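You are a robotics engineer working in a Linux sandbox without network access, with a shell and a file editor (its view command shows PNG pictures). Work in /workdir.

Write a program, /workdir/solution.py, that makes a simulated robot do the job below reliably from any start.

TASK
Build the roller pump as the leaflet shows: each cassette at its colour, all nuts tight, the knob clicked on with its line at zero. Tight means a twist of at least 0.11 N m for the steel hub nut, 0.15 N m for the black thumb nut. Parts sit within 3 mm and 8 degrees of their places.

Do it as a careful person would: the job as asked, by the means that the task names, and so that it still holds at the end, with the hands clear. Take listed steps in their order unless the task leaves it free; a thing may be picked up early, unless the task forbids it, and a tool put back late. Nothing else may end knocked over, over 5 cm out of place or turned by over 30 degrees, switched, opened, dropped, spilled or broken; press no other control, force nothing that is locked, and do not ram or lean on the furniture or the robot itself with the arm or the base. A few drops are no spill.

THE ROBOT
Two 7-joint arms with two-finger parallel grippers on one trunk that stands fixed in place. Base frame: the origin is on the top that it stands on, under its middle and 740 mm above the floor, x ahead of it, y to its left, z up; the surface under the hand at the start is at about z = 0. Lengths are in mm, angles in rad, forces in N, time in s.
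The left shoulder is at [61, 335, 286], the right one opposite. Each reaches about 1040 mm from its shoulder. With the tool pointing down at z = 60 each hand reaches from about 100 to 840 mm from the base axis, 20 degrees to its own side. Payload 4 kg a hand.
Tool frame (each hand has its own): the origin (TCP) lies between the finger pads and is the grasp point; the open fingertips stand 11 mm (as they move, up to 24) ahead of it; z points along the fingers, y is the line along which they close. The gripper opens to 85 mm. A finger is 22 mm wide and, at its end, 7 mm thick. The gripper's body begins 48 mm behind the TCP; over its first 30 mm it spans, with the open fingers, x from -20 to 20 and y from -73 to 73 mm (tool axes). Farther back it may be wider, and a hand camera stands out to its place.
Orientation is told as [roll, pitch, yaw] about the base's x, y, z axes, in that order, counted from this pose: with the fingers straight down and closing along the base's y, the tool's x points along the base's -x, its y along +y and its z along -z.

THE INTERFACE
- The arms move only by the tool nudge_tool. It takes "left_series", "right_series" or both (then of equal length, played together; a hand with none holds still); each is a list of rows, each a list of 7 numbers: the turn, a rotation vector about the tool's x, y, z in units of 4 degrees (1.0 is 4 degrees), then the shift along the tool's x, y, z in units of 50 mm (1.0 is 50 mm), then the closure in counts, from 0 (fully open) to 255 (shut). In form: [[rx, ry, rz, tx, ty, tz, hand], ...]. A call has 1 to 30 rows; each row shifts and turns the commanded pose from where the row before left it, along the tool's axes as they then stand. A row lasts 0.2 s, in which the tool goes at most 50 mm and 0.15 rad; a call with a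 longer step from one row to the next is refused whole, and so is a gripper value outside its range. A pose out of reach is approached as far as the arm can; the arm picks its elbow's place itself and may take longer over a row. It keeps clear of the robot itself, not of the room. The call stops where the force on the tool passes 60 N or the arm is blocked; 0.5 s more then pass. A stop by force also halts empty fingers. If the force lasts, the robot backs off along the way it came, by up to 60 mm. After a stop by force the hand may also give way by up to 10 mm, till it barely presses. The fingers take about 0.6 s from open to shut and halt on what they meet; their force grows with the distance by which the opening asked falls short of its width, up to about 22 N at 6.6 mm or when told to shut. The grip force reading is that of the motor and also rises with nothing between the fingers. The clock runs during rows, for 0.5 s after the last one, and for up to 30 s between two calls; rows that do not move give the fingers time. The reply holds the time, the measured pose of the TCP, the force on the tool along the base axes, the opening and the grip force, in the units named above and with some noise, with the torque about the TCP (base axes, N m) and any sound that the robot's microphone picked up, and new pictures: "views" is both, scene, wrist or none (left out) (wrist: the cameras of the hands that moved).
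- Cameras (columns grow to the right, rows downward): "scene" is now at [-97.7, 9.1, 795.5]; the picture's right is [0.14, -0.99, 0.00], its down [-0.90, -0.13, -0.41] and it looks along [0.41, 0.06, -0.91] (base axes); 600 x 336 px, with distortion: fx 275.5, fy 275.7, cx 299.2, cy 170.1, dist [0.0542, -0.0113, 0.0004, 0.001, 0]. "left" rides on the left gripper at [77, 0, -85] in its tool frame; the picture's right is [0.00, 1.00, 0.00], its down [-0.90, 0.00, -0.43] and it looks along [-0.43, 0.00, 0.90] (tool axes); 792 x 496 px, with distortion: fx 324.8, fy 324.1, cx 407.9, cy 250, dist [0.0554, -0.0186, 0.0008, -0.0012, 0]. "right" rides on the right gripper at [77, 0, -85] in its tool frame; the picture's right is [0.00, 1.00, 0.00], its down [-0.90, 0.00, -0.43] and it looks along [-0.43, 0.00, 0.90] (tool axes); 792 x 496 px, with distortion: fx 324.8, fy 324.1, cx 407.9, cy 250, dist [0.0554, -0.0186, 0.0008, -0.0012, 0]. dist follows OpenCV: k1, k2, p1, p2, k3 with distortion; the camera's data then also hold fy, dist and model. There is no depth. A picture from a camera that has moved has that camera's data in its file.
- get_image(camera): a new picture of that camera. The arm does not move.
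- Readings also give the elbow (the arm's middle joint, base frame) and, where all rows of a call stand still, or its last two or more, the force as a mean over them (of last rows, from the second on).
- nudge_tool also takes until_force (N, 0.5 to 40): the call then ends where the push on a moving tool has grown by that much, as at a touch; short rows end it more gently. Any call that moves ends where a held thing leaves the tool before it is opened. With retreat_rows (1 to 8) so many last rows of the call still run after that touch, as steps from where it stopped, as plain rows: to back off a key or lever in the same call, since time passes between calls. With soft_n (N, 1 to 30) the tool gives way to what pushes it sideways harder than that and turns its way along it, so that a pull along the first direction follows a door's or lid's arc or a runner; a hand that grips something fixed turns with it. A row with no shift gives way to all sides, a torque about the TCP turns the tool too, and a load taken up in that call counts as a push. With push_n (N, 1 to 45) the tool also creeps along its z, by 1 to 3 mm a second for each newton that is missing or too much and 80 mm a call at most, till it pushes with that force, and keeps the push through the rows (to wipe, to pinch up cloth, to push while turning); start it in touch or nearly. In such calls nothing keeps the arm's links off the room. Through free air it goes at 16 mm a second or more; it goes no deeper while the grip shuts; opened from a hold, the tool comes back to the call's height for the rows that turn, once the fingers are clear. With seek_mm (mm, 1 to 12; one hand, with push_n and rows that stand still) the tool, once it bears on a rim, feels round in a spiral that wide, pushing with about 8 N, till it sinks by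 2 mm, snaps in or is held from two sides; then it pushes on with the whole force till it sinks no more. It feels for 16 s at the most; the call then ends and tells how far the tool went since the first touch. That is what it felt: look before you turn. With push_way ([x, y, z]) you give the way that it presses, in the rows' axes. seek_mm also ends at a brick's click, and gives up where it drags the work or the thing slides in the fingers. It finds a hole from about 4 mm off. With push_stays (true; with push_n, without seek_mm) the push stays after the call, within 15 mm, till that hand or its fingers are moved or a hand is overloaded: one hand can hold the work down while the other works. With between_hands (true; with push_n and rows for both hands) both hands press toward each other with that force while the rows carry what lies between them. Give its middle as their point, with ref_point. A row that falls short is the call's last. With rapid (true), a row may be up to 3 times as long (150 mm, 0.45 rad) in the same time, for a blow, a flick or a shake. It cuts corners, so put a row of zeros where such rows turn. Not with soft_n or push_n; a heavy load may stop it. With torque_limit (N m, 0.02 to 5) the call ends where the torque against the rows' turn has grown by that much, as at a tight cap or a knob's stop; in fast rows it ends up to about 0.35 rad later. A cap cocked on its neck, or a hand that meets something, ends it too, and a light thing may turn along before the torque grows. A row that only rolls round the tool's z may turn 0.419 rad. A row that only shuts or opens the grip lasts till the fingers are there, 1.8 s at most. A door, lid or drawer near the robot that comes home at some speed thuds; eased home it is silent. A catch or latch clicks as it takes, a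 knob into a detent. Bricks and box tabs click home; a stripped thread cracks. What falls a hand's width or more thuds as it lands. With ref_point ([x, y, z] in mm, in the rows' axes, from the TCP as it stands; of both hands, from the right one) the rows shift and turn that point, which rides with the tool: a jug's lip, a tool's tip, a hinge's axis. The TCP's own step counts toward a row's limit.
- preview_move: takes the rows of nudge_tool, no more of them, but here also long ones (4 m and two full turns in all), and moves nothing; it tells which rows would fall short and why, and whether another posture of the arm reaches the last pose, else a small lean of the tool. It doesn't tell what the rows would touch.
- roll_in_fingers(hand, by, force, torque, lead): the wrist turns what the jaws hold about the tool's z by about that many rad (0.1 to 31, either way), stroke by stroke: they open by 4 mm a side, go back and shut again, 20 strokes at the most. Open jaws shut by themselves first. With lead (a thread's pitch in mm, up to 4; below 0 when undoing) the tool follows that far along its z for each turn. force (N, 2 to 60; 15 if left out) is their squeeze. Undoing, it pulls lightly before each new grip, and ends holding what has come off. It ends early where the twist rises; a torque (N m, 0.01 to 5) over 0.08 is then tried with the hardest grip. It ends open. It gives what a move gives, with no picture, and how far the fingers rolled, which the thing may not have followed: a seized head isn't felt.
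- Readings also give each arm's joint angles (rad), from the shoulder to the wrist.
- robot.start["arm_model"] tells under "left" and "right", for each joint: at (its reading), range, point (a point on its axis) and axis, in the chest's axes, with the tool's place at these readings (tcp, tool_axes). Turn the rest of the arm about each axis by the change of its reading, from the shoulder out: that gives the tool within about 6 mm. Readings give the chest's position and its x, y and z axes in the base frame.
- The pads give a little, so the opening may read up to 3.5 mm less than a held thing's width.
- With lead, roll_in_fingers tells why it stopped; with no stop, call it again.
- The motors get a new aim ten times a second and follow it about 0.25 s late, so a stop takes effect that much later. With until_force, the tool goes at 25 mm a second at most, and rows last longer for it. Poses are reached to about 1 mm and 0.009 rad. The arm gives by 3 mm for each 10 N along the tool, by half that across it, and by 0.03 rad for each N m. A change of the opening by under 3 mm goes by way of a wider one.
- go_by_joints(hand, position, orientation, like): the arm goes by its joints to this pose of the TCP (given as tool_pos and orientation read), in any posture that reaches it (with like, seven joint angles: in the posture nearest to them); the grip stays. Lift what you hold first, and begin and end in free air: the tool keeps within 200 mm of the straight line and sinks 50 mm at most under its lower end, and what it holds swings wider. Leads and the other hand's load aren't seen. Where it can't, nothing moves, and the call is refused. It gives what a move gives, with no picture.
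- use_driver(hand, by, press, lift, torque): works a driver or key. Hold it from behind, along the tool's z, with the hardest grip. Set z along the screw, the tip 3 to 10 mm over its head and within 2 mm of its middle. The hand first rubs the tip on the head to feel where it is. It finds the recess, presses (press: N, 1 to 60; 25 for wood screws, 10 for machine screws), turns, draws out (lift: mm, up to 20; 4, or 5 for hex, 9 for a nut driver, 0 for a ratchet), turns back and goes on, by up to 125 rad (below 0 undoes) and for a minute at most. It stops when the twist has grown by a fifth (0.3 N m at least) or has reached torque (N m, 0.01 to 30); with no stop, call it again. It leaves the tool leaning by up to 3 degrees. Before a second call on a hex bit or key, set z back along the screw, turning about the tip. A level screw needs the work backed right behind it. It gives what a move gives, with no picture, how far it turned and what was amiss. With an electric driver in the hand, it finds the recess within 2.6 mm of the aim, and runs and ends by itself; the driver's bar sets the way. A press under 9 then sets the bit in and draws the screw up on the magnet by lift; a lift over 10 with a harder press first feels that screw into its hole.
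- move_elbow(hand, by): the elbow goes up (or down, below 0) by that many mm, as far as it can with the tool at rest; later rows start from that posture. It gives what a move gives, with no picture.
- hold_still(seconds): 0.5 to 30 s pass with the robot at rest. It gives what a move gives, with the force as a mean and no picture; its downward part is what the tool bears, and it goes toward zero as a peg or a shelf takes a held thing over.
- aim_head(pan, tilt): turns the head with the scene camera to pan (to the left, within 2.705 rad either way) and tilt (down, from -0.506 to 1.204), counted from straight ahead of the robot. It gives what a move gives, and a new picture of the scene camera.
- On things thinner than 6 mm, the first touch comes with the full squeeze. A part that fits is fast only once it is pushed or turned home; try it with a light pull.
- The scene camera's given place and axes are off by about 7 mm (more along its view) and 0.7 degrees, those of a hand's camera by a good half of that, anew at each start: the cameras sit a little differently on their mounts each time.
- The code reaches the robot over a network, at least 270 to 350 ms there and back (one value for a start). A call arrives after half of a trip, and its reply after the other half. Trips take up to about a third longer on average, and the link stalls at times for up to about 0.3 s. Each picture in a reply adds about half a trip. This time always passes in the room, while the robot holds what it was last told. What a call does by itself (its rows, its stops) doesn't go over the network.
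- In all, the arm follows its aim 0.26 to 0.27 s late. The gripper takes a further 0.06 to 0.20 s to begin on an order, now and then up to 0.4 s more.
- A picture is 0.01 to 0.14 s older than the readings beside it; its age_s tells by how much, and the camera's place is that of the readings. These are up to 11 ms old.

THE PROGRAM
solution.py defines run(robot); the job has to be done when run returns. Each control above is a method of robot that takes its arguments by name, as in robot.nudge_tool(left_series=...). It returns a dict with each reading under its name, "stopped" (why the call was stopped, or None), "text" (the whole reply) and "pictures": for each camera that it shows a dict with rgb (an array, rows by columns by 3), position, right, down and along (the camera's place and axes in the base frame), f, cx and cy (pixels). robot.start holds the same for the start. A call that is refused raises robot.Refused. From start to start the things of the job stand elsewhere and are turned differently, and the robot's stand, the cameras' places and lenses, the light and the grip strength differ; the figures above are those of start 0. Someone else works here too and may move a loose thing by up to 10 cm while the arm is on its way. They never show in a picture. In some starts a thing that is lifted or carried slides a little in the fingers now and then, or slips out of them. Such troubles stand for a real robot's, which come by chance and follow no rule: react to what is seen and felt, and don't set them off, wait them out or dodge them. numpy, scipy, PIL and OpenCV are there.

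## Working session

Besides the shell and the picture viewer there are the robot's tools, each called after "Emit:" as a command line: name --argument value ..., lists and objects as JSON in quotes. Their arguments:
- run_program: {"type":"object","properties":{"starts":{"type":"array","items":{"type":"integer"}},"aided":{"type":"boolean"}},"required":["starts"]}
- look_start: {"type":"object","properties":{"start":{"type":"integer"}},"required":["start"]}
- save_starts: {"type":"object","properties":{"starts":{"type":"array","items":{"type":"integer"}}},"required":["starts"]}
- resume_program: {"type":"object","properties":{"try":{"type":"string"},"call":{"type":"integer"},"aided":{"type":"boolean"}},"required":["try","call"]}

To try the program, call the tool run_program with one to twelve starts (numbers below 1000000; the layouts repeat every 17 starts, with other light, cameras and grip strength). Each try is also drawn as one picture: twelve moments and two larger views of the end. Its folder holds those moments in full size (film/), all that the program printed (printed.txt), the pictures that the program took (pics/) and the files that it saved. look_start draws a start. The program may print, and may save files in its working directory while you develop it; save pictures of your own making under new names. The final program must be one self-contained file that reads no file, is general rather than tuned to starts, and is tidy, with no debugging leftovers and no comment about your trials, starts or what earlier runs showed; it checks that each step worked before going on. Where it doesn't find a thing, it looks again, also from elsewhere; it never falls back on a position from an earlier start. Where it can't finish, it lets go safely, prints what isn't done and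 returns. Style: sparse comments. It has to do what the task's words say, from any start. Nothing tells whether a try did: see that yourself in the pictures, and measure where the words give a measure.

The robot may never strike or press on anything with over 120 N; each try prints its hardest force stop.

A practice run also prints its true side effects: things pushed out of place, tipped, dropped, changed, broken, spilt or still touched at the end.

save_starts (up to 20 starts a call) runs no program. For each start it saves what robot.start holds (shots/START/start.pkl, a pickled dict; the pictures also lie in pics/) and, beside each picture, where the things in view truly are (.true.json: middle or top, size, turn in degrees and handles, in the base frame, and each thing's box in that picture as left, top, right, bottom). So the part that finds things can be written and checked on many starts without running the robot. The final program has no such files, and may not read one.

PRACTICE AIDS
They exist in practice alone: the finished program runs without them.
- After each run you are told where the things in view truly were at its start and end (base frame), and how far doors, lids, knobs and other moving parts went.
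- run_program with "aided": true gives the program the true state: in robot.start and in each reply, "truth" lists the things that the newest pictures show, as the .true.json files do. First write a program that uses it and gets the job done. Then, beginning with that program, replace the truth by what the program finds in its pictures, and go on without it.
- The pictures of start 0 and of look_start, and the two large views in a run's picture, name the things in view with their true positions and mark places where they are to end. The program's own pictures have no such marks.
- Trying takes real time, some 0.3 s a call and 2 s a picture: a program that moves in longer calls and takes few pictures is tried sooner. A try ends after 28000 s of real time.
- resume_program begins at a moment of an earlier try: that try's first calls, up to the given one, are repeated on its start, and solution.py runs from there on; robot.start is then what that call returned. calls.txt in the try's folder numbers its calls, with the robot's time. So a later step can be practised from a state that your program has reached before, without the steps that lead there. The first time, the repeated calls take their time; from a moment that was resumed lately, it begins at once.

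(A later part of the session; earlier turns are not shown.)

Emit:
run_program --starts '[117,118,119,120,121,122,123,124,125,126,127,128]' --aided true

```text
start 117: the program ran to its end; ended at 1315 s after 407 calls; force stops 0; side effects: none; picture: runs/014_start117/film.png
truly, at the start (base frame, mm): pump rotor middle [371.0, 182.0, 16.0], turned 101.0 degrees; pump roller middle [209.0, 143.0, 9.0], turned 34.0 degrees; pump roller middle [214.0, 295.0, 9.0], turned 137.0 degrees; pump roller middle [169.0, 205.0, 9.0], turned -74.0 degrees; pump roller middle [323.0, 410.0, 9.0], turned -27.0 degrees; rotor plate middle [145.0, 129.0, 7.0], turned 81.0 degrees; blue hose cassette middle [107.0, -70.0, 18.0], turned -109.0 degrees; orange hose cassette middle [111.0, -196.0, 18.0], turned 82.0 degrees; pump guard middle [321.0, -191.0, 16.0], turned -101.0 degrees; steel hub nut middle [339.0, 293.0, 7.0], turned -76.0 degrees; black thumb nut middle [279.0, -366.0, 7.0], turned -136.0 degrees; black thumb nut middle [386.0, -315.0, 7.0], turned -173.0 degrees; speed knob middle [393.0, 261.0, 9.0], turned 153.0 degrees; leaflet middle [531.0, 5.0, 133.0], turned -89.0 degrees; pump drive middle [273.0, 0.0, 54.0], turned -90.0 degrees; guard rest middle [321.0, -191.0, 7.0], turned -101.0 degrees
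truly, at the end (base frame, mm): pump rotor middle [290.0, -1.0, 77.0], turned -2.0 degrees; pump roller middle [311.0, -1.0, 79.0], turned -41.0 degrees; rotor plate middle [290.0, 0.0, 96.0], turned -2.0 degrees; blue hose cassette middle [290.0, 36.0, 78.0], turned 90.0 degrees; orange hose cassette middle [290.0, -38.0, 78.0], turned -90.0 degrees; pump guard middle [291.0, -1.0, 99.0], turned -90.0 degrees; steel hub nut middle [290.0, 0.0, 110.0], turned -27.0 degrees; black thumb nut middle [290.0, -54.0, 109.0], turned 10.0 degrees; black thumb nut middle [291.0, 54.0, 109.0], turned -37.0 degrees; speed knob middle [224.0, -48.0, 70.0], turned -91.0 degrees
open: []

start 118: the program ran to its end; ended at 1271 s after 374 calls; force stops 0; side effects: none; picture: runs/014_start118/film.png
truly, at the start (base frame, mm): pump rotor middle [324.0, 78.0, 16.0], turned -101.0 degrees; pump roller middle [285.0, -35.0, 9.0], turned -96.0 degrees; pump roller middle [250.0, 141.0, 9.0], turned 104.0 degrees; pump roller middle [297.0, -71.0, 9.0], turned 17.0 degrees; pump roller middle [349.0, 195.0, 9.0], turned -98.0 degrees; rotor plate middle [137.0, -115.0, 7.0], turned -119.0 degrees; blue hose cassette middle [240.0, -354.0, 18.0], turned 116.0 degrees; pump guard middle [376.0, -380.0, 16.0], turned -77.0 degrees; steel hub nut middle [361.0, -67.0, 7.0], turned -123.0 degrees; black thumb nut middle [377.0, -550.0, 7.0], turned 137.0 degrees; speed knob middle [443.0, 151.0, 9.0], turned 33.0 degrees; leaflet middle [556.0, -222.0, 133.0], turned -92.0 degrees; guard rest middle [376.0, -380.0, 7.0], turned -77.0 degrees; pump drive middle [323.0, -200.0, 54.0], turned -90.0 degrees
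truly, at the end (base frame, mm): pump rotor middle [341.0, -201.0, 77.0], turned -179.0 degrees; pump roller middle [319.0, -201.0, 79.0], turned -71.0 degrees; pump roller middle [361.0, -200.0, 79.0], turned -67.0 degrees; rotor plate middle [341.0, -201.0, 96.0], turned -89.0 degrees; blue hose cassette middle [340.0, -164.0, 78.0], turned 90.0 degrees; orange hose cassette middle [341.0, -237.0, 78.0], turned -90.0 degrees; pump guard middle [341.0, -201.0, 99.0], turned 90.0 degrees; steel hub nut middle [341.0, -200.0, 110.0], turned -57.0 degrees; black thumb nut middle [341.0, -146.0, 109.0], turned -124.0 degrees; black thumb nut middle [341.0, -254.0, 109.0], turned -83.0 degrees; speed knob middle [275.0, -248.0, 70.0], turned -90.0 degrees; leaflet middle [556.0, -222.0, 133.0], turned -92.0 degrees; guard rest middle [376.0, -380.0, 7.0], turned -77.0 degrees; pump drive middle [324.0, -200.0, 54.0], turned -90.0 degrees
open: []

start 119: the program ran to its end; ended at 884 s after 324 calls; force stops 0; side effects: none; picture: runs/014_start119/film.png
truly, at the start (base frame, mm): pump rotor middle [334.0, 426.0, 16.0], turned -30.0 degrees; pump roller middle [223.0, 76.0, 9.0], turned -108.0 degrees; pump roller middle [132.0, 201.0, 9.0], turned -133.0 degrees; pump roller middle [329.0, 203.0, 9.0], turned 66.0 degrees; pump roller middle [285.0, 274.0, 9.0], turned -23.0 degrees; rotor plate middle [485.0, 399.0, 7.0], turned 79.0 degrees; blue hose cassette middle [162.0, -47.0, 18.0], turned 67.0 degrees; orange hose cassette middle [81.0, -200.0, 18.0], turned 23.0 degrees; pump guard middle [325.0, -184.0, 16.0], turned -72.0 degrees; steel hub nut middle [390.0, 249.0, 7.0], turned 104.0 degrees; black thumb nut middle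 [347.0, -297.0, 7.0], turned -173.0 degrees; black thumb nut middle [439.0, -359.0, 7.0], turned -42.0 degrees; speed knob middle [507.0, 288.0, 9.0], turned -46.0 degrees; pump drive middle [323.0, 0.0, 54.0], turned -90.0 degrees; leaflet middle [566.0, -59.0, 133.0], turned -94.0 degrees; guard rest middle [325.0, -184.0, 7.0], turned -72.0 degrees
truly, at the end (base frame, mm): pump rotor middle [340.0, 0.0, 77.0], turned -91.0 degrees; pump roller middle [339.0, -21.0, 79.0], turned -19.0 degrees; pump roller middle [361.0, 0.0, 79.0], turned 93.0 degrees; rotor plate middle [340.0, 0.0, 96.0], turned -2.0 degrees; blue hose cassette middle [162.0, -47.0, 18.0], turned 67.0 degrees; orange hose cassette middle [81.0, -200.0, 18.0], turned 23.0 degrees; pump guard middle [325.0, -184.0, 16.0], turned -72.0 degrees; steel hub nut middle [340.0, 0.0, 110.0], turned 167.0 degrees; black thumb nut middle [347.0, -297.0, 7.0], turned -173.0 degrees; black thumb nut middle [439.0, -359.0, 7.0], turned -42.0 degrees; speed knob middle [507.0, 288.0, 9.0], turned -46.0 degrees; leaflet middle [566.0, -59.0, 133.0], turned -94.0 degrees
Stuck: too many tries
open: ['hub nut', 'blue cassette', 'orange cassette', 'guard', 'thumb nut', 'thumb nut', 'knob']

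start 120: the program ran to its end; ended at 919 s after 348 calls; force stops 0; side effects: none; picture: runs/014_start120/film.png
truly, at the start (base frame, mm): pump rotor middle [153.0, 151.0, 16.0], turned -70.0 degrees; pump roller middle [89.0, 234.0, 9.0], turned -67.0 degrees; pump roller middle [339.0, 161.0, 9.0], turned 99.0 degrees; pump roller middle [367.0, 197.0, 9.0], turned -90.0 degrees; rotor plate middle [259.0, 88.0, 7.0], turned 123.0 degrees; blue hose cassette middle [199.0, -208.0, 18.0], turned 160.0 degrees; orange hose cassette middle [-10.0, -206.0, 18.0], turned -35.0 degrees; pump guard middle [301.0, -234.0, 16.0], turned -83.0 degrees; steel hub nut middle [345.0, 73.0, 7.0], turned -25.0 degrees; black thumb nut middle [226.0, -330.0, 7.0], turned 168.0 degrees; black thumb nut middle [384.0, -436.0, 7.0], turned -100.0 degrees; speed knob middle [393.0, 336.0, 9.0], turned -11.0 degrees; leaflet middle [535.0, -101.0, 133.0], turned -103.0 degrees; pump drive middle [273.0, -50.0, 54.0], turned -90.0 degrees; guard rest middle [301.0, -234.0, 7.0], turned -83.0 degrees
truly, at the end (base frame, mm): pump rotor middle [290.0, -50.0, 77.0], turned -93.0 degrees; pump roller middle [311.0, -51.0, 79.0], turned -160.0 degrees; pump roller middle [289.0, -70.0, 79.0], turned -161.0 degrees; rotor plate middle [290.0, -50.0, 96.0], turned 177.0 degrees; blue hose cassette middle [199.0, -208.0, 18.0], turned 160.0 degrees; orange hose cassette middle [-10.0, -206.0, 18.0], turned -35.0 degrees; pump guard middle [301.0, -234.0, 16.0], turned -83.0 degrees; steel hub nut middle [290.0, -50.0, 110.0], turned -52.0 degrees; black thumb nut middle [226.0, -330.0, 7.0], turned 168.0 degrees; black thumb nut middle [384.0, -436.0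, 7.0], turned -100.0 degrees; speed knob middle [393.0, 336.0, 9.0], turned -11.0 degrees; leaflet middle [535.0, -101.0, 133.0], turned -103.0 degrees
Stuck: too many tries
open: ['hub nut', 'blue cassette', 'orange cassette', 'guard', 'thumb nut', 'thumb nut', 'knob']

start 121: the program ran to its end; ended at 327 s after 144 calls; force stops 0; side effects: none; picture: runs/014_start121/film.png
truly, at the start (base frame, mm): pump rotor middle [409.0, 125.0, 16.0], turned 89.0 degrees; pump roller middle [356.0, 9.0, 9.0], turned 78.0 degrees; pump roller middle [340.0, 82.0, 9.0], turned -146.0 degrees; pump roller middle [216.0, 79.0, 9.0], turned -40.0 degrees; pump roller middle [384.0, 47.0, 9.0], turned -45.0 degrees; rotor plate middle [254.0, -351.0, 7.0], turned -171.0 degrees; blue hose cassette middle [159.0, -313.0, 18.0], turned 1.0 degrees; pump guard middle [382.0, -367.0, 16.0], turned -94.0 degrees; steel hub nut middle [376.0, -59.0, 7.0], turned 43.0 degrees; black thumb nut middle [285.0, -464.0, 7.0], turned -19.0 degrees; black thumb nut middle [353.0, -515.0, 7.0], turned -114.0 degrees; speed knob middle [483.0, 127.0, 9.0], turned -88.0 degrees; leaflet middle [573.0, -330.0, 133.0], turned -76.0 degrees; pump drive middle [323.0, -200.0, 54.0], turned -90.0 degrees; guard rest middle [382.0, -367.0, 7.0], turned -94.0 degrees
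truly, at the end (base frame, mm): pump rotor middle [340.0, -200.0, 77.0], turned 0.0 degrees; pump roller middle [356.0, 9.0, 9.0], turned 78.0 degrees; pump roller middle [340.0, 82.0, 9.0], turned -146.0 degrees; pump roller middle [360.0, -200.0, 79.0], turned 40.0 degrees; pump roller middle [384.0, 47.0, 9.0], turned -45.0 degrees; rotor plate middle [254.0, -351.0, 7.0], turned -171.0 degrees; blue hose cassette middle [159.0, -313.0, 18.0], turned 1.0 degrees; orange hose cassette middle [161.0, -459.0, 18.0], turned 62.0 degrees; pump guard middle [382.0, -367.0, 16.0], turned -94.0 degrees; steel hub nut middle [376.0, -59.0, 7.0], turned 43.0 degrees; black thumb nut middle [285.0, -464.0, 7.0], turned -19.0 degrees; black thumb nut middle [353.0, -515.0, 7.0], turned -114.0 degrees; speed knob middle [483.0, 127.0, 9.0], turned -88.0 degrees; leaflet middle [573.0, -330.0, 133.0], turned -76.0 degrees; guard rest middle [382.0, -367.0, 7.0], turned -94.0 degrees; pump drive middle [323.0, -200.0, 54.0], turned -90.0 degrees
Stuck: too many tries
open: ['roller', 'roller', 'roller', 'roller', 'plate', 'hub nut', 'blue cassette', 'orange cassette', 'guard', 'thumb nut', 'thumb nut', 'knob']

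start 122: the program ran to its end; ended at 499 s after 250 calls; force stops 0; side effects: none; picture: runs/014_start122/film.png
truly, at the start (base frame, mm): pump rotor middle [369.0, 409.0, 16.0], turned 10.0 degrees; pump roller middle [281.0, 181.0, 9.0], turned -63.0 degrees; pump roller middle [197.0, 294.0, 9.0], turned -71.0 degrees; pump roller middle [217.0, 251.0, 9.0], turned -94.0 degrees; rotor plate middle [125.0, 209.0, 7.0], turned 121.0 degrees; blue hose cassette middle [80.0, -125.0, 18.0], turned -137.0 degrees; orange hose cassette middle [196.0, -351.0, 18.0], turned 16.0 degrees; pump guard middle [299.0, -250.0, 16.0], turned -103.0 degrees; steel hub nut middle [384.0, 198.0, 7.0], turned -107.0 degrees; black thumb nut middle [280.0, -356.0, 7.0], turned 165.0 degrees; black thumb nut middle [483.0, -374.0, 7.0], turned -156.0 degrees; speed knob middle [395.0, 253.0, 9.0], turned -18.0 degrees; pump drive middle [323.0, 0.0, 54.0], turned -90.0 degrees; leaflet middle [599.0, -48.0, 133.0], turned -105.0 degrees; guard rest middle [299.0, -250.0, 7.0], turned -103.0 degrees
truly, at the end (base frame, mm): pump rotor middle [340.0, 0.0, 77.0], turned -92.0 degrees; pump roller middle [360.0, 0.0, 79.0], turned 146.0 degrees; pump roller middle [339.0, -20.0, 79.0], turned -163.0 degrees; pump roller middle [318.0, 1.0, 79.0], turned 9.0 degrees; pump roller middle [340.0, 21.0, 79.0], turned 46.0 degrees; rotor plate middle [125.0, 209.0, 7.0], turned 121.0 degrees; blue hose cassette middle [80.0, -125.0, 18.0], turned -137.0 degrees; orange hose cassette middle [196.0, -351.0, 18.0], turned 16.0 degrees; pump guard middle [299.0, -250.0, 16.0], turned -103.0 degrees; steel hub nut middle [384.0, 198.0, 7.0], turned -107.0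 degrees; black thumb nut middle [280.0, -356.0, 7.0], turned 165.0 degrees; black thumb nut middle [483.0, -374.0, 7.0], turned -156.0 degrees; speed knob middle [395.0, 253.0, 9.0], turned -18.0 degrees; leaflet middle [599.0, -48.0, 133.0], turned -105.0 degrees
Stuck: too many tries
open: ['roller', 'plate', 'hub nut', 'blue cassette', 'orange cassette', 'guard', 'thumb nut', 'thumb nut', 'knob']

start 123: the program ran to its end; ended at 832 s after 306 calls; force stops 0; side effects: none; picture: runs/014_start123/film.png
truly, at the start (base frame, mm): pump rotor middle [392.0, 178.0, 16.0], turned 116.0 degrees; pump roller middle [307.0, 83.0, 9.0], turned 121.0 degrees; pump roller middle [318.0, 4.0, 9.0], turned 40.0 degrees; rotor plate middle [128.0, -104.0, 7.0], turned 115.0 degrees; blue hose cassette middle [105.0, -220.0, 18.0], turned -70.0 degrees; orange hose cassette middle [188.0, -351.0, 18.0], turned 78.0 degrees; pump guard middle [341.0, -343.0, 16.0], turned -99.0 degrees; steel hub nut middle [232.0, 4.0, 7.0], turned -96.0 degrees; black thumb nut middle [218.0, -426.0, 7.0], turned -65.0 degrees; black thumb nut middle [488.0, -382.0, 7.0], turned -120.0 degrees; speed knob middle [328.0, 264.0, 9.0], turned 11.0 degrees; leaflet middle [536.0, -110.0, 133.0], turned -101.0 degrees; pump drive middle [273.0, -150.0, 54.0], turned -90.0 degrees; guard rest middle [341.0, -343.0, 7.0], turned -99.0 degrees
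truly, at the end (base frame, mm): pump rotor middle [290.0, -150.0, 77.0], turned 91.0 degrees; pump roller middle [290.0, -171.0, 79.0], turned 178.0 degrees; pump roller middle [311.0, -150.0, 79.0], turned -59.0 degrees; rotor plate middle [291.0, -150.0, 96.0], turned 92.0 degrees; blue hose cassette middle [105.0, -220.0, 18.0], turned -70.0 degrees; orange hose cassette middle [188.0, -351.0, 18.0], turned 78.0 degrees; pump guard middle [341.0, -343.0, 16.0], turned -99.0 degrees; steel hub nut middle [290.0, -150.0, 110.0], turned 40.0 degrees; black thumb nut middle [218.0, -426.0, 7.0], turned -65.0 degrees; black thumb nut middle [488.0, -382.0, 7.0], turned -120.0 degrees; speed knob middle [328.0, 264.0, 9.0], turned 11.0 degrees; leaflet middle [536.0, -110.0, 133.0], turned -101.0 degrees; guard rest middle [341.0, -343.0, 7.0], turned -99.0 degrees
Stuck: too many tries
open: ['hub nut', 'blue cassette', 'orange cassette', 'guard', 'thumb nut', 'thumb nut', 'knob']

start 124: the program ran to its end; ended at 1431 s after 453 calls; force stops 0; side effects: none; picture: runs/014_start124/film.png
truly, at the start (base frame, mm): pump rotor middle [316.0, 393.0, 16.0], turned -3.0 degrees; pump roller middle [262.0, 220.0, 9.0], turned -4.0 degrees; pump roller middle [207.0, 276.0, 9.0], turned -29.0 degrees; pump roller middle [365.0, 236.0, 9.0], turned 16.0 degrees; pump roller middle [428.0, 324.0, 9.0], turned -175.0 degrees; rotor plate middle [170.0, -25.0, 7.0], turned -132.0 degrees; blue hose cassette middle [49.0, -200.0, 18.0], turned -23.0 degrees; orange hose cassette middle [253.0, -378.0, 18.0], turned 6.0 degrees; pump guard middle [337.0, -199.0, 16.0], turned -76.0 degrees; steel hub nut middle [411.0, 244.0, 7.0], turned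 134.0 degrees; black thumb nut middle [392.0, -329.0, 7.0], turned 177.0 degrees; black thumb nut middle [479.0, -412.0, 7.0], turned 144.0 degrees; speed knob middle [486.0, 256.0, 9.0], turned -126.0 degrees; pump drive middle [323.0, 0.0, 54.0], turned -90.0 degrees; leaflet middle [579.0, -91.0, 133.0], turned -72.0 degrees; guard rest middle [337.0, -199.0, 7.0], turned -76.0 degrees
truly, at the end (base frame, mm): pump rotor middle [341.0, 0.0, 77.0], turned -93.0 degrees; pump roller middle [361.0, -1.0, 79.0], turned 30.0 degrees; rotor plate middle [341.0, 0.0, 96.0], turned -94.0 degrees; blue hose cassette middle [341.0, 36.0, 78.0], turned 90.0 degrees; orange hose cassette middle [340.0, -38.0, 78.0], turned -89.0 degrees; pump guard middle [340.0, 0.0, 99.0], turned -90.0 degrees; steel hub nut middle [341.0, 0.0, 110.0], turned -161.0 degrees; black thumb nut middle [341.0, 54.0, 109.0], turned -39.0 degrees; black thumb nut middle [341.0, -54.0, 109.0], turned -89.0 degrees; speed knob middle [275.0, -49.0, 70.0], turned -89.0 degrees; leaflet middle [579.0, -91.0, 133.0], turned -72.0 degrees
open: []

start 125: the program ran to its end; ended at 877 s after 304 calls; force stops 0; side effects: none; picture: runs/014_start125/film.png
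truly, at the start (base frame, mm): pump rotor middle [300.0, 285.0, 16.0], turned -77.0 degrees; pump roller middle [103.0, -128.0, 9.0], turned 139.0 degrees; pump roller middle [121.0, 128.0, 9.0], turned 72.0 degrees; pump roller middle [319.0, 60.0, 9.0], turned -11.0 degrees; pump roller middle [264.0, 73.0, 9.0], turned -42.0 degrees; rotor plate middle [191.0, 0.0, 7.0], turned -137.0 degrees; blue hose cassette middle [174.0, -332.0, 18.0], turned -120.0 degrees; orange hose cassette middle [-7.0, -449.0, 18.0], turned 27.0 degrees; pump guard middle [315.0, -323.0, 16.0], turned -71.0 degrees; steel hub nut middle [402.0, 117.0, 7.0], turned 15.0 degrees; black thumb nut middle [239.0, -511.0, 7.0], turned 41.0 degrees; black thumb nut middle [293.0, -453.0, 7.0], turned 0.0 degrees; speed knob middle [430.0, 212.0, 9.0], turned 178.0 degrees; leaflet middle [505.0, -212.0, 133.0], turned -92.0 degrees; pump drive middle [273.0, -150.0, 54.0], turned -90.0 degrees; guard rest middle [315.0, -323.0, 7.0], turned -71.0 degrees
truly, at the end (base frame, mm): pump rotor middle [290.0, -150.0, 77.0], turned -85.0 degrees; pump roller middle [293.0, -171.0, 79.0], turned 143.0 degrees; pump roller middle [311.0, -148.0, 79.0], turned 3.0 degrees; rotor plate middle [290.0, -150.0, 96.0], turned -173.0 degrees; blue hose cassette middle [174.0, -332.0, 18.0], turned -120.0 degrees; orange hose cassette middle [-7.0, -449.0, 18.0], turned 27.0 degrees; pump guard middle [315.0, -323.0, 16.0], turned -71.0 degrees; steel hub nut middle [290.0, -150.0, 110.0], turned 96.0 degrees; black thumb nut middle [239.0, -511.0, 7.0], turned 41.0 degrees; black thumb nut middle [293.0, -453.0, 7.0], turned 0.0 degrees; speed knob middle [430.0, 212.0, 9.0], turned 178.0 degrees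; leaflet middle [505.0, -212.0, 133.0], turned -92.0 degrees
Stuck: too many tries
open: ['hub nut', 'blue cassette', 'orange cassette', 'guard', 'thumb nut', 'thumb nut', 'knob']

start 126: the program ran to its end; ended at 471 s after 226 calls; force stops 0; side effects: none; picture: runs/014_start126/film.png
truly, at the start (base frame, mm): pump rotor middle [132.0, 158.0, 16.0], turned -25.0 degrees; pump roller middle [69.0, 164.0, 9.0], turned -78.0 degrees; pump roller middle [106.0, 249.0, 9.0], turned -46.0 degrees; pump roller middle [273.0, 230.0, 9.0], turned 14.0 degrees; pump roller middle [274.0, 155.0, 9.0], turned 99.0 degrees; rotor plate middle [386.0, 319.0, 7.0], turned 21.0 degrees; blue hose cassette middle [267.0, -207.0, 18.0], turned 22.0 degrees; orange hose cassette middle [92.0, -210.0, 18.0], turned -24.0 degrees; pump guard middle [405.0, -212.0, 16.0], turned -93.0 degrees; steel hub nut middle [265.0, 115.0, 7.0], turned 119.0 degrees; black thumb nut middle [296.0, -304.0, 7.0], turned 94.0 degrees; black thumb nut middle [486.0, -271.0, 7.0], turned 121.0 degrees; speed knob middle [317.0, 353.0, 9.0], turned 94.0 degrees; leaflet middle [547.0, 103.0, 133.0], turned -91.0 degrees; pump drive middle [323.0, 0.0, 54.0], turned -90.0 degrees; guard rest middle [405.0, -212.0, 7.0], turned -93.0 degrees
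truly, at the end (base frame, mm): pump rotor middle [340.0, 0.0, 77.0], turned -90.0 degrees; pump roller middle [340.0, 21.0, 79.0], turned -31.0 degrees; pump roller middle [340.0, -20.0, 79.0], turned -48.0 degrees; pump roller middle [319.0, 1.0, 79.0], turned -62.0 degrees; pump roller middle [361.0, 1.0, 79.0], turned -172.0 degrees; rotor plate middle [386.0, 319.0, 7.0], turned 21.0 degrees; blue hose cassette middle [267.0, -207.0, 18.0], turned 22.0 degrees; orange hose cassette middle [92.0, -210.0, 18.0], turned -24.0 degrees; pump guard middle [405.0, -212.0, 16.0], turned -93.0 degrees; steel hub nut middle [265.0, 115.0, 7.0], turned 119.0 degrees; black thumb nut middle [296.0, -304.0, 7.0], turned 94.0 degrees; black thumb nut middle [486.0, -271.0, 7.0], turned 121.0 degrees; speed knob middle [317.0, 353.0, 9.0], turned 94.0 degrees; leaflet middle [547.0, 103.0, 133.0], turned -91.0 degrees; guard rest middle [405.0, -212.0, 7.0], turned -93.0 degrees
Stuck: too many tries
open: ['roller', 'plate', 'hub nut', 'blue cassette', 'orange cassette', 'guard', 'thumb nut', 'thumb nut', 'knob']

start 127: the program ran to its end; ended at 486 s after 237 calls; force stops 0; side effects: none; picture: runs/014_start127/film.png
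truly, at the start (base frame, mm): pump rotor middle [130.0, -54.0, 16.0], turned 62.0 degrees; pump roller middle [92.0, 136.0, 9.0], turned 163.0 degrees; pump roller middle [124.0, 262.0, 9.0], turned 15.0 degrees; pump roller middle [264.0, 79.0, 9.0], turned -117.0 degrees; pump roller middle [286.0, 183.0, 9.0], turned -120.0 degrees; rotor plate middle [382.0, 277.0, 7.0], turned 119.0 degrees; blue hose cassette middle [205.0, -203.0, 18.0], turned 83.0 degrees; orange hose cassette middle [85.0, -213.0, 18.0], turned 72.0 degrees; pump guard middle [312.0, -240.0, 16.0], turned -85.0 degrees; steel hub nut middle [221.0, 135.0, 7.0], turned 154.0 degrees; black thumb nut middle [247.0, -319.0, 7.0], turned -20.0 degrees; black thumb nut middle [340.0, -380.0, 7.0], turned 175.0 degrees; speed knob middle [306.0, 237.0, 9.0], turned 178.0 degrees; leaflet middle [520.0, -77.0, 133.0], turned -73.0 degrees; pump drive middle [273.0, -50.0, 54.0], turned -90.0 degrees; guard rest middle [312.0, -240.0, 7.0], turned -85.0 degrees
truly, at the end (base frame, mm): pump rotor middle [290.0, -50.0, 77.0], turned -178.0 degrees; pump roller middle [269.0, -51.0, 79.0], turned -104.0 degrees; pump roller middle [290.0, -70.0, 79.0], turned 59.0 degrees; pump roller middle [289.0, -29.0, 79.0], turned 80.0 degrees; pump roller middle [310.0, -49.0, 79.0], turned -87.0 degrees; rotor plate middle [382.0, 277.0, 7.0], turned 119.0 degrees; blue hose cassette middle [205.0, -203.0, 18.0], turned 83.0 degrees; orange hose cassette middle [85.0, -213.0, 18.0], turned 72.0 degrees; pump guard middle [312.0, -240.0, 16.0], turned -85.0 degrees; steel hub nut middle [221.0, 135.0, 7.0], turned 154.0 degrees; black thumb nut middle [247.0, -319.0, 7.0], turned -20.0 degrees;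 black thumb nut middle [340.0, -380.0, 7.0], turned 175.0 degrees; speed knob middle [306.0, 237.0, 9.0], turned 178.0 degrees; leaflet middle [520.0, -77.0, 133.0], turned -73.0 degrees
Stuck: too many tries
open: ['roller', 'plate', 'hub nut', 'blue cassette', 'orange cassette', 'guard', 'thumb nut', 'thumb nut', 'knob']

start 128: the program ran to its end; ended at 855 s after 298 calls; force stops 0; side effects: none; picture: runs/014_start128/film.png
truly, at the start (base frame, mm): pump rotor middle [298.0, -20.0, 16.0], turned -31.0 degrees; pump roller middle [233.0, -32.0, 9.0], turned -10.0 degrees; pump roller middle [183.0, 117.0, 9.0], turned -163.0 degrees; pump roller middle [281.0, 96.0, 9.0], turned 139.0 degrees; pump roller middle [278.0, 175.0, 9.0], turned 62.0 degrees; rotor plate middle [133.0, 3.0, 7.0], turned 83.0 degrees; blue hose cassette middle [275.0, -377.0, 18.0], turned 136.0 degrees; pump guard middle [374.0, -403.0, 16.0], turned -93.0 degrees; steel hub nut middle [380.0, 46.0, 7.0], turned -106.0 degrees; black thumb nut middle [321.0, -529.0, 7.0], turned -145.0 degrees; black thumb nut middle [474.0, -485.0, 7.0], turned 153.0 degrees; speed knob middle [433.0, 168.0, 9.0], turned -108.0 degrees; leaflet middle [564.0, -190.0, 133.0], turned -77.0 degrees; guard rest middle [374.0, -403.0, 7.0], turned -93.0 degrees; pump drive middle [323.0, -200.0, 54.0], turned -90.0 degrees
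truly, at the end (base frame, mm): pump rotor middle [340.0, -200.0, 77.0], turned -1.0 degrees; pump roller middle [361.0, -200.0, 79.0], turned -69.0 degrees; pump roller middle [340.0, -220.0, 79.0], turned -175.0 degrees; rotor plate middle [340.0, -199.0, 96.0], turned -2.0 degrees; blue hose cassette middle [275.0, -377.0, 18.0], turned 136.0 degrees; orange hose cassette middle [132.0, -470.0, 18.0], turned 139.0 degrees; pump guard middle [374.0, -403.0, 16.0], turned -93.0 degrees; steel hub nut middle [340.0, -200.0, 110.0], turned 3.0 degrees; black thumb nut middle [321.0, -529.0, 7.0], turned -145.0 degrees; black thumb nut middle [474.0, -485.0, 7.0], turned 153.0 degrees; speed knob middle [433.0, 168.0, 9.0], turned -108.0 degrees; leaflet middle [564.0, -190.0, 133.0], turned -77.0 degrees; guard rest middle [374.0, -403.0, 7.0], turned -93.0 degrees; pump drive middle [323.0, -200.0, 54.0], turned -90.0 degrees
Stuck: too many tries
open: ['hub nut', 'blue cassette', 'orange cassette', 'guard', 'thumb nut', 'thumb nut', 'knob']
```

```bash
cd /workdir/runs; for s in 119 121 122; do echo "=== $s"; awk '/Trying again/{c++} {a[NR]=$0} c==1&&!p{p=NR} END{for(i=p-12;i<=p+9;i++)print a[i]}' 014_start$s/dbg.txt | cut -c1-330; done; grep -h "Trying again" 014_start*/dbg.txt | sort | uniq -c
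```

```text
=== 119
[117 253] pick roller 0 [222.79  76.46   0.  ] left 1.70 14.70 [ 0. -0.] 302.69
[120 266] sight [-0.11  0.08  0.  ] -0.00 0.76 0.64
[122 269] close [0.43 0.02 0.  ] -0.00 0.84
[125 273] shut 14.30 [ 0.1  -0.23 -1.44] [-0.11 -0.01  0.21]
[125 273] held [ 0.31  0.18 27.79] [ 0.31 -0.01 -0.12] [0.   1.79 0.  ] 0.93
[128 281] in hand [-0.15  0.13  0.46] [-0.    0.22 -0.  ] 0.86
[128 281] drive [-0.32  0.43  0.  ] -0.03 1.00
[128 281] rotor [-0.33  0.24] -0.46 0.63
[135 289] in hand [-0.17  0.14  0.5 ] [-0.    0.27 -0.  ] 0.87
   <137 nudge_tool> stopped in row 7 (left hand): the force on the tool changed by as much as was asked; the commanded pose now lies on the row's line, as far along as the tool got
[137 294] felt [0.15 0.8  0.41] [0.1 0.4 1. ]
[140 298] on post (array([-0.03,  0.86,  0.  ]), np.float64(-0.0), np.float64(0.56)) (array([-0.1 , -0.74,  3.5 ]), np.float64(-0.0), np.float64(0.59)) (array([-0.11, -2.32,  7.  ]), np.float64(-0.0), np.float64(0.61))
Trying again: the roller does not sit well
[140 298]   at left [337.7 -19.3 188.8] [0.17 0.11] 20.50 [ 0.   -0.37  0.07]
[147 310] on post (array([0.05, 0.12, 0.  ]), np.float64(-0.0), np.float64(0.58)) (array([ 0.67, -0.74,  3.5 ]), np.float64(-0.0), np.float64(0.45)) (array([ 1.47, -2.15,  7.  ]), np.float64(0.0), np.float64(0.38))
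[149 316] on post (array([0.11, 0.9 , 0.  ]), np.float64(-0.0), np.float64(0.56)) (array([ 0.03, -0.85,  3.5 ]), np.float64(-0.0), np.float64(0.59)) (array([ 0.02, -2.41,  7.  ]), np.float64(-0.0), np.float64(0.61))
Trying again: the roller does not sit well
[149 316]   at left [338.9 -21.  189.8] [0.   0.11] 27.50 [-0.02 -0.17 -0.02]
[156 328] on post (array([0.3 , 0.31, 0.  ]), np.float64(-0.0), np.float64(0.56)) (array([ 0.7 , -0.53,  3.5 ]), np.float64(-0.0), np.float64(0.44)) (array([ 1.57, -2.03,  7.  ]), np.float64(0.0), np.float64(0.36))
[158 334] on post (array([0.16, 0.74, 0.  ]), np.float64(-0.0), np.float64(0.56)) (array([ 0.05, -0.87,  3.5 ]), np.float64(-0.0), np.float64(0.59)) (array([ 0.02, -2.43,  7.  ]), np.float64(0.0), np.float64(0.6))
Trying again: the roller does not sit well
[158 334]   at left [338.5 -20.3 188.1] [0.23 0.17] 28.20 [0.19 0.03 0.01]
=== 121
[54 147] CHECKPOINT seat 0
[54 147] pick roller 0 [216.17  78.95  -0.  ] left 10.65 14.70 [-0.  0.] 181.90
[56 153] sight [-0.09  0.01  0.  ] -0.00 0.74 0.74
[58 156] close [0.07 0.05 0.  ] -0.00 0.66
[63 162] shut 14.80 [-0.16 -0.15 -0.14] [-0.19 -0.14  0.2 ]
[63 162] held [-0.55 -0.04 29.1 ] [-0.05 -0.   -0.07] [-0.   -0.81  0.  ] 0.79
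[66 170] in hand [ 0.   -0.07  0.09] [ 0.    1.87 -0.  ] 0.86
[66 170] drive [-0.   -0.17 -0.  ] -0.02 0.96
[66 170] rotor [-0.94 -0.27] 0.52 0.69
[73 178] in hand [-0.07 -0.07  0.3 ] [-0.    0.54 -0.  ] 0.81
[75 182] felt [ 0.15 -0.42 -0.16] [-0.7  0.   2.8]
[78 188] on post (array([-1.24, -0.53,  0.  ]), np.float64(-0.0), np.float64(0.53)) (array([ 0.46, -0.5 ,  3.5 ]), np.float64(0.0), np.float64(0.53)) (array([ 2.21, -0.54,  7.  ]), np.float64(0.0), np.float64(0.52))
Trying again: the roller does not sit well
[78 188]   at left [ 364.6 -201.5  184.7] [-0.14  1.83] 20.80 [-0.06 -0.12  0.04]
[85 200] on post (array([-0.73, -0.37,  0.  ]), np.float64(-0.0), np.float64(0.6)) (array([-0.09, -1.67,  3.5 ]), np.float64(-0.0), np.float64(0.42)) (array([-1.76, -0.98,  7.  ]), np.float64(0.0), np.float64(0.27))
[87 207] on post (array([-1.21, -0.26,  0.  ]), np.float64(-0.0), np.float64(0.55)) (array([ 0.37, -0.21,  3.5 ]), np.float64(-0.0), np.float64(0.56)) (array([ 1.89, -0.17,  7.  ]), np.float64(0.0), np.float64(0.56))
Trying again: the roller does not sit well
[87 207]   at left [ 361.8 -198.5  188.8] [0.17 0.23] 28.10 [-0.24  0.15 -0.05]
[94 219] on post (array([-0.74, -0.38,  0.  ]), np.float64(-0.0), np.float64(0.62)) (array([-0.27, -1.38,  3.5 ]), np.float64(-0.0), np.float64(0.46)) (array([ 0.67, -2.8 ,  7.  ]), np.float64(0.0), np.float64(0.36))
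[96 226] on post (array([-1.18, -0.6 ,  0.  ]), np.float64(-0.0), np.float64(0.59)) (array([ 0.32, -0.52,  3.5 ]), np.float64(-0.0), np.float64(0.6)) (array([ 1.9 , -0.44,  7.  ]), np.float64(0.0), np.float64(0.59))
Trying again: the roller does not sit well
[96 226]   at left [ 359.7 -199.8  187.7] [-0.12  0.17] 27.70 [ 0.24 -0.23 -0.03]
=== 122
[68 160] in hand [-0.65  0.24  0.38] [-0.   -2.38 -0.  ] 0.84
[68 160] drive [-0.09  0.23 -0.  ] 0.04 0.81
[68 160] rotor [-0.75  0.22] 0.05 0.63
[73 170] in hand [ 0.17 -0.05  0.21] [-0.    2.28 -0.  ] 0.83
[80 178] in hand [-0.33 -0.07  0.27] [-0.   -0.26 -0.  ] 0.82
   <82 nudge_tool> stopped in row 7 (left hand): the force on the tool changed by as much as was asked; the commanded pose now lies on the row's line, as far along as the tool got
[82 183] felt [-0.16 -0.42 -0.5 ] [-0.6  0.4  1.1]
[85 187] on post (array([-0.63, -0.8 ,  0.  ]), np.float64(-0.0), np.float64(0.39)) (array([-2.28, -0.85,  3.5 ]), np.float64(-0.0), np.float64(0.39)) (array([ 0.74, -0.98,  7.  ]), np.float64(-0.0), np.float64(0.2))
[85 187] CHECKPOINT seat 1
[85 187] pick roller 0 [216.15 149.17  -0.  ] right 9.06 14.70 [-0.  0.] 176.95
[88 201] sight [-0.15  0.19  0.  ] -0.00 0.74 0.86
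[90 204] close [ 1.17 -0.26  0.  ] -0.00 0.03
Trying again: the roller is not where it was
[90 204]   at right [215.5 149.1  49.8] [-0.11  0.03] 27.70 [ 0.45 -0.37 -0.08]
[95 211] suspect roller [216.86  88.08   0.  ]
   <99 move_elbow> right hand out of reach, approached as far as the arm can: row 1
[101 223]   upright 0.80 0.86
[101 223] inspected roller roller 0 [216.73  87.86   0.  ] -0.01 0.66 0.86 True
[101 223] pick roller 0 [216.73  87.86   0.  ] right 9.07 14.70 [-0. -0.] 84.44
[103 228] sight [0.03 0.04 0.  ] -0.00 0.76 0.94
[105 231] close [ 0.06 -0.11  0.  ] -0.00 0.95
[110 237] shut 14.80 [ 0.39 -0.    0.06] [ 0.1  -0.17  0.06]
     49 Trying again: the hub nut does not sit well
      1 Trying again: the left hand was stopped: stopped in row 5 (left hand): the held thing left the tool; the commanded pose is now the measured one
     38 Trying again: the roller does not sit well
      3 Trying again: the roller is not where it was
```

```bash
cd /workdir/runs; for s in 120; do echo "=== $s"; awk '/pick hub nut/{if(!p)p=NR} {a[NR]=$0} END{for(i=p;i<=p+32;i++)print a[i]}' 014_start$s/dbg.txt | sed 's/np.float64//g; s/array//g' | cut -c1-420; done; echo; echo == 117; awk '/pick thumb nut/{if(!p)p=NR} {a[NR]=$0} END{for(i=p;i<=NR;i++)print a[i]}' 014_start117/dbg.txt | sed 's/np.float64//g; s/array//g' | cut -c1-260
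```

```text
=== 120
[225 450] pick hub nut 0 [345.45  73.26   0.  ] left 14.20 24 [ 0. -0.] 63.06
[227 457] sight [-0.15 -0.04  0.  ] -0.00 0.76 0.72
[229 460] close [ 0.22 -0.22 -0.  ] 0.00 1.00
[234 466] shut 24.20 [-0.16 -0.98  0.42] [-0.09 -0.11  0.39]
[234 466] held [-0.35  0.   27.3 ] [ 0.08  0.   -0.02] [0.   0.34 0.  ] 1.00
[237 475] in hand [ 0.17  0.02 -0.03] [0.   0.89 0.  ] 0.95
[237 475] drive [ 0.01 -0.31  0.  ] -0.02 0.84
[241 479] in hand [ 0.13  0.02 -0.02] [0.   0.77 0.  ] 0.89
   <242 nudge_tool> stopped in row 4 (left hand): the force on the tool changed by as much as was asked; the commanded pose now lies on the row's line, as far along as the tool got
[242 481] felt [-0.03  0.39  6.3 ] [-0.4  0.4 -0.6]
[243 485] started [-0.43  0.39  6.  ] [-2.7  2.6  3.9]
   <245 roll_in_fingers> fingers rolled: 12.497 | strokes: 6
[245 545] rolled [ 0.29  0.12 25.5 ] [-0.22  0.    0.05] 37.20
   <246 roll_in_fingers> fingers rolled: 12.497 | strokes: 6
[246 604] rolled [ 0.39 -0.08 23.8 ] [ 0.2   0.2  -0.09] 37.20
   <247 roll_in_fingers> fingers rolled: 8.587 | strokes: 6 | stopped: the twist at the wrist rose to the torque asked for
[247 657] rolled [ 0.19 -0.28 22.1 ] [-0.13 -0.07 -0.03] 37.20
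[249 659] on post (([0.82, 0.8 , 0.  ]), (-0.0), (0.58)) (([-0.2 , -0.69,  3.5 ]), (-0.0), (0.63)) (([-1.14, -2.01,  7.  ]), (-0.0), (0.69))
Trying again: the hub nut does not sit well
[249 659]   at left [289.7 -49.  220. ] [ 0.91 -0.6 ] 37.20 [-0.12 -0.07  0.17]
[255 670] on post (([-0.01,  0.36,  0.  ]), (-0.0), (0.72)) (([1.38, 0.65, 3.5 ]), (-0.0), (0.64)) (([2.75, 1.49, 7.  ]), (0.0), (0.52))
   <259 roll_in_fingers> fingers rolled: 0.035 | strokes: 2 | stopped: the twist at the wrist rose to the torque asked for
[259 692] rolled [ 0.29 -0.08 25.7 ] [ 0.06 -0.06 -0.1 ] 37.20
[261 694] on post (([-0.32,  0.78,  0.  ]), (-0.0), (0.63)) (([ 0.43, -0.77,  3.5 ]), (-0.0), (0.66)) (([ 1.15, -2.2 ,  7.  ]), (-0.0), (0.72))
Trying again: the hub nut does not sit well
[261 694]   at left [290.1 -49.  217.9] [-0.1  -0.05] 37.20 [-0.03  0.14  0.3 ]
[267 704] on post (([-0.  ,  0.03,  0.  ]), (-0.0), (0.7)) (([1.41, 0.68, 3.5 ]), (-0.0), (0.64)) (([2.77, 1.53, 7.  ]), (0.0), (0.52))
   <273 roll_in_fingers> fingers rolled: 0.035 | strokes: 2 | stopped: the twist at the wrist rose to the torque asked for
[273 728] rolled [ 0.39 -0.08 27.2 ] [0.05 0.06 0.12] 37.40
[275 730] on post (([0.16, 0.67, 0.  ]), (-0.0), (0.64)) (([ 0.79, -0.84,  3.5 ]), (-0.0), (0.68)) (([ 1.39, -2.27,  7.  ]), (-0.0), (0.72))
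Trying again: the hub nut does not sit well
[275 730]   at left [288.4 -45.3 218.6] [0.16 0.07] 37.40 [ 0.06  0.04 -0.05]
[281 740] on post (([-0.18,  0.16,  0.  ]), (-0.0), (0.71)) (([1.27, 0.45, 3.5 ]), (-0.0), (0.66)) (([2.61, 1.23, 7.  ]), (0.0), (0.53))

== 117
[318 820] pick thumb nut 0 [ 386.24 -315.38   -0.  ] right 14.72 24 [-0.  0.] 182.55
[320 826] sight [-0.25  0.48  0.  ] -0.00 0.70 0.86
[322 829] close [ 0.05 -0.06  0.  ] -0.00 0.66
[325 833] shut 24.70 [ 0.05  0.36 -0.18] [0.16 0.08 0.15]
[325 833] held [ 0.11  0.23 26.7 ] [ 0.23 -0.09 -0.01] [-0.    1.99 -0.  ] 0.95
[328 840] in hand [-0.13  0.02  0.04] [-0.  -0.5 -0. ] 0.97
[328 840] drive [ 0.22 -0.1  -0.  ] -0.00 1.00
[331 844] in hand [-0.22 -0.02 -0.01] [-0.   -0.97 -0.  ] 0.96
   <332 nudge_tool> stopped in row 5 (right hand): the force on the tool changed by as much as was asked; the commanded pose now lies on the row's line, as far along as the tool got
[332 846] felt [-0.07 -0.07  5.2 ] [ 0.9  1.1 -0.4]
[333 849] started [-0.17  0.13  4.8 ] [ 0.5 -1.4  4.5]
   <338 roll_in_fingers> fingers rolled: 12.497 | strokes: 6
[338 915] rolled [-0.2   0.31 24.8 ] [ 0.1  -0.02  0.02] 37.30
   <339 roll_in_fingers> fingers rolled: 12.497 | strokes: 6
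[339 975] rolled [-0.1   0.31 22.6 ] [ 0.08 -0.07 -0.01] 37.30
   <340 roll_in_fingers> fingers rolled: 9.495 | strokes: 6 | stopped: the twist at the wrist rose to the torque asked for
[340 1030] rolled [ 0.8   0.61 22.4 ] [-0.03 -0.01  0.3 ] 37.30
[342 1032] on post (([0.36, 0.04, 0.  ]), (-0.0), (0.67)) (([2.08, 0.29, 3.5 ]), (-0.0), (0.67)) (([3.73, 0.49, 7.  ]), (0.0), (0.68))
[342 1032] CHECKPOINT seat 10
[342 1032] pick thumb nut 0 [ 279.5 -366.3   -0. ] right 7.96 24 [ 3.11 11.59] 184.27
[344 1038] sight [-0.21  0.04  0.  ] -0.00 0.70 0.79
[346 1040] close [ 0.1  -0.45  0.  ] -0.00 0.64
[350 1046] shut 25.00 [-0.23 -0.14 -0.3 ] [0.15 0.18 0.01]
[350 1046] held [ 1.92  0.   28.44] [ 0.31 -0.05 -0.27] [0.   1.89 0.  ] 0.91
[354 1051] in hand [-0.01 -0.05  0.11] [0.   0.14 0.  ] 0.90
   <356 nudge_tool> stopped in row 7 (right hand): the force on the tool changed by as much as was asked; the commanded pose now lies on the row's line, as far along as the tool got
[356 1055] set down [ 332.5 -370.     0. ] [ 1.07  0.56 -0.32] [ 0.1 -0.4  0. ]
[358 1058] pick thumb nut 0 [ 333.62 -369.4     0.  ] right 14.97 24 [ 0. -0.] 186.78
[360 1060] sight [ 0.05 -0.02  0.  ] -0.00 0.67 0.86
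[362 1063] close [ 0.41 -0.2  -0.  ] 0.00 0.66
[366 1068] shut 24.70 [ 0.47 -0.83 -0.38] [0.11 0.   0.02]
[366 1068] held [ 0.35  0.15 26.5 ] [ 0.3  -0.08  0.01] [-0.    2.43 -0.  ] 0.88
[369 1075] in hand [-0.16  0.05  0.13] [-0.   -0.68 -0.  ] 1.00
[369 1075] drive [ 0.14 -0.04 -0.  ] -0.28 1.00
[372 1078] in hand [-0.2   0.05  0.15] [-0.   -0.85 -0.  ] 1.00
   <373 nudge_tool> stopped in row 5 (right hand): the force on the tool changed by as much as was asked; the commanded pose now lies on the row's line, as far along as the tool got
[373 1080] felt [-0.06  0.18  5.09] [0.1 0.5 0.1]
[374 1084] started [0.04 0.08 4.59] [-1.6  0.   2.6]
   <379 roll_in_fingers> fingers rolled: 12.497 | strokes: 6
[379 1149] rolled [ 0.22 -0.16 25.2 ] [0.1  0.04 0.09] 37.80
   <380 roll_in_fingers> fingers rolled: 12.497 | strokes: 6
[380 1211] rolled [ 0.02 -0.06 23.5 ] [-0.01 -0.14  0.11] 37.80
   <381 roll_in_fingers> fingers rolled: 9.111 | strokes: 6 | stopped: the twist at the wrist rose to the torque asked for
[381 1265] rolled [ 0.32 -0.26 22.  ] [ 0.   -0.13  0.01] 37.30
[383 1268] on post (([ 0.36, -0.36,  0.  ]), (-0.0), (0.68)) (([ 1.78, -1.32,  3.5 ]), (0.0), (0.69)) (([ 3.16, -2.28,  7.  ]), (0.0), (0.7))
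[383 1268] CHECKPOINT seat 11
[383 1268] pick knob 0 [393.07 260.36   0.  ] left 14.39 26 [-0. -0.] 269.97
[386 1279] sight [0.33 0.94 0.  ] -0.83 0.55 0.88
[388 1282] close [-0.06  0.   -0.  ] -0.10 0.86
[391 1286] shut 25.40 [0.16 0.74 0.74] [ 0.05 -0.15  0.24]
[391 1286] held [ 0.01  0.25 28.5 ] [ 0.25 -0.05 -0.01] [-0.    1.63 -0.48] 0.94
[394 1294] in hand [ 0.02  0.02 -0.  ] [0.02 0.07 0.67] 0.92
[394 1294] drive [-0.22 -0.52  0.  ] -0.22 1.00
[401 1302] in hand [-0.02  0.03  0.03] [ 0.01 -0.04  0.64] 0.94
   <403 nudge_tool> heard: snap | stopped in row 6 (left hand): the force on the tool changed by as much as was asked; the commanded pose now lies on the row's line, as far along as the tool got
[403 1306] felt [-0.25  0.19 -0.4 ] [ 0.3  0.8 -1.1]
[406 1309] on post (([-0.2 ,  0.23, -0.  ]), (0.1), (0.7)) (([1.04, 0.5 , 3.5 ]), (1.1), (0.7)) (([2.98, 1.31, 7.  ]), (-2.0), (0.65))
[406 1309] CHECKPOINT seat 12
open: []
cpu 75.235583091
```

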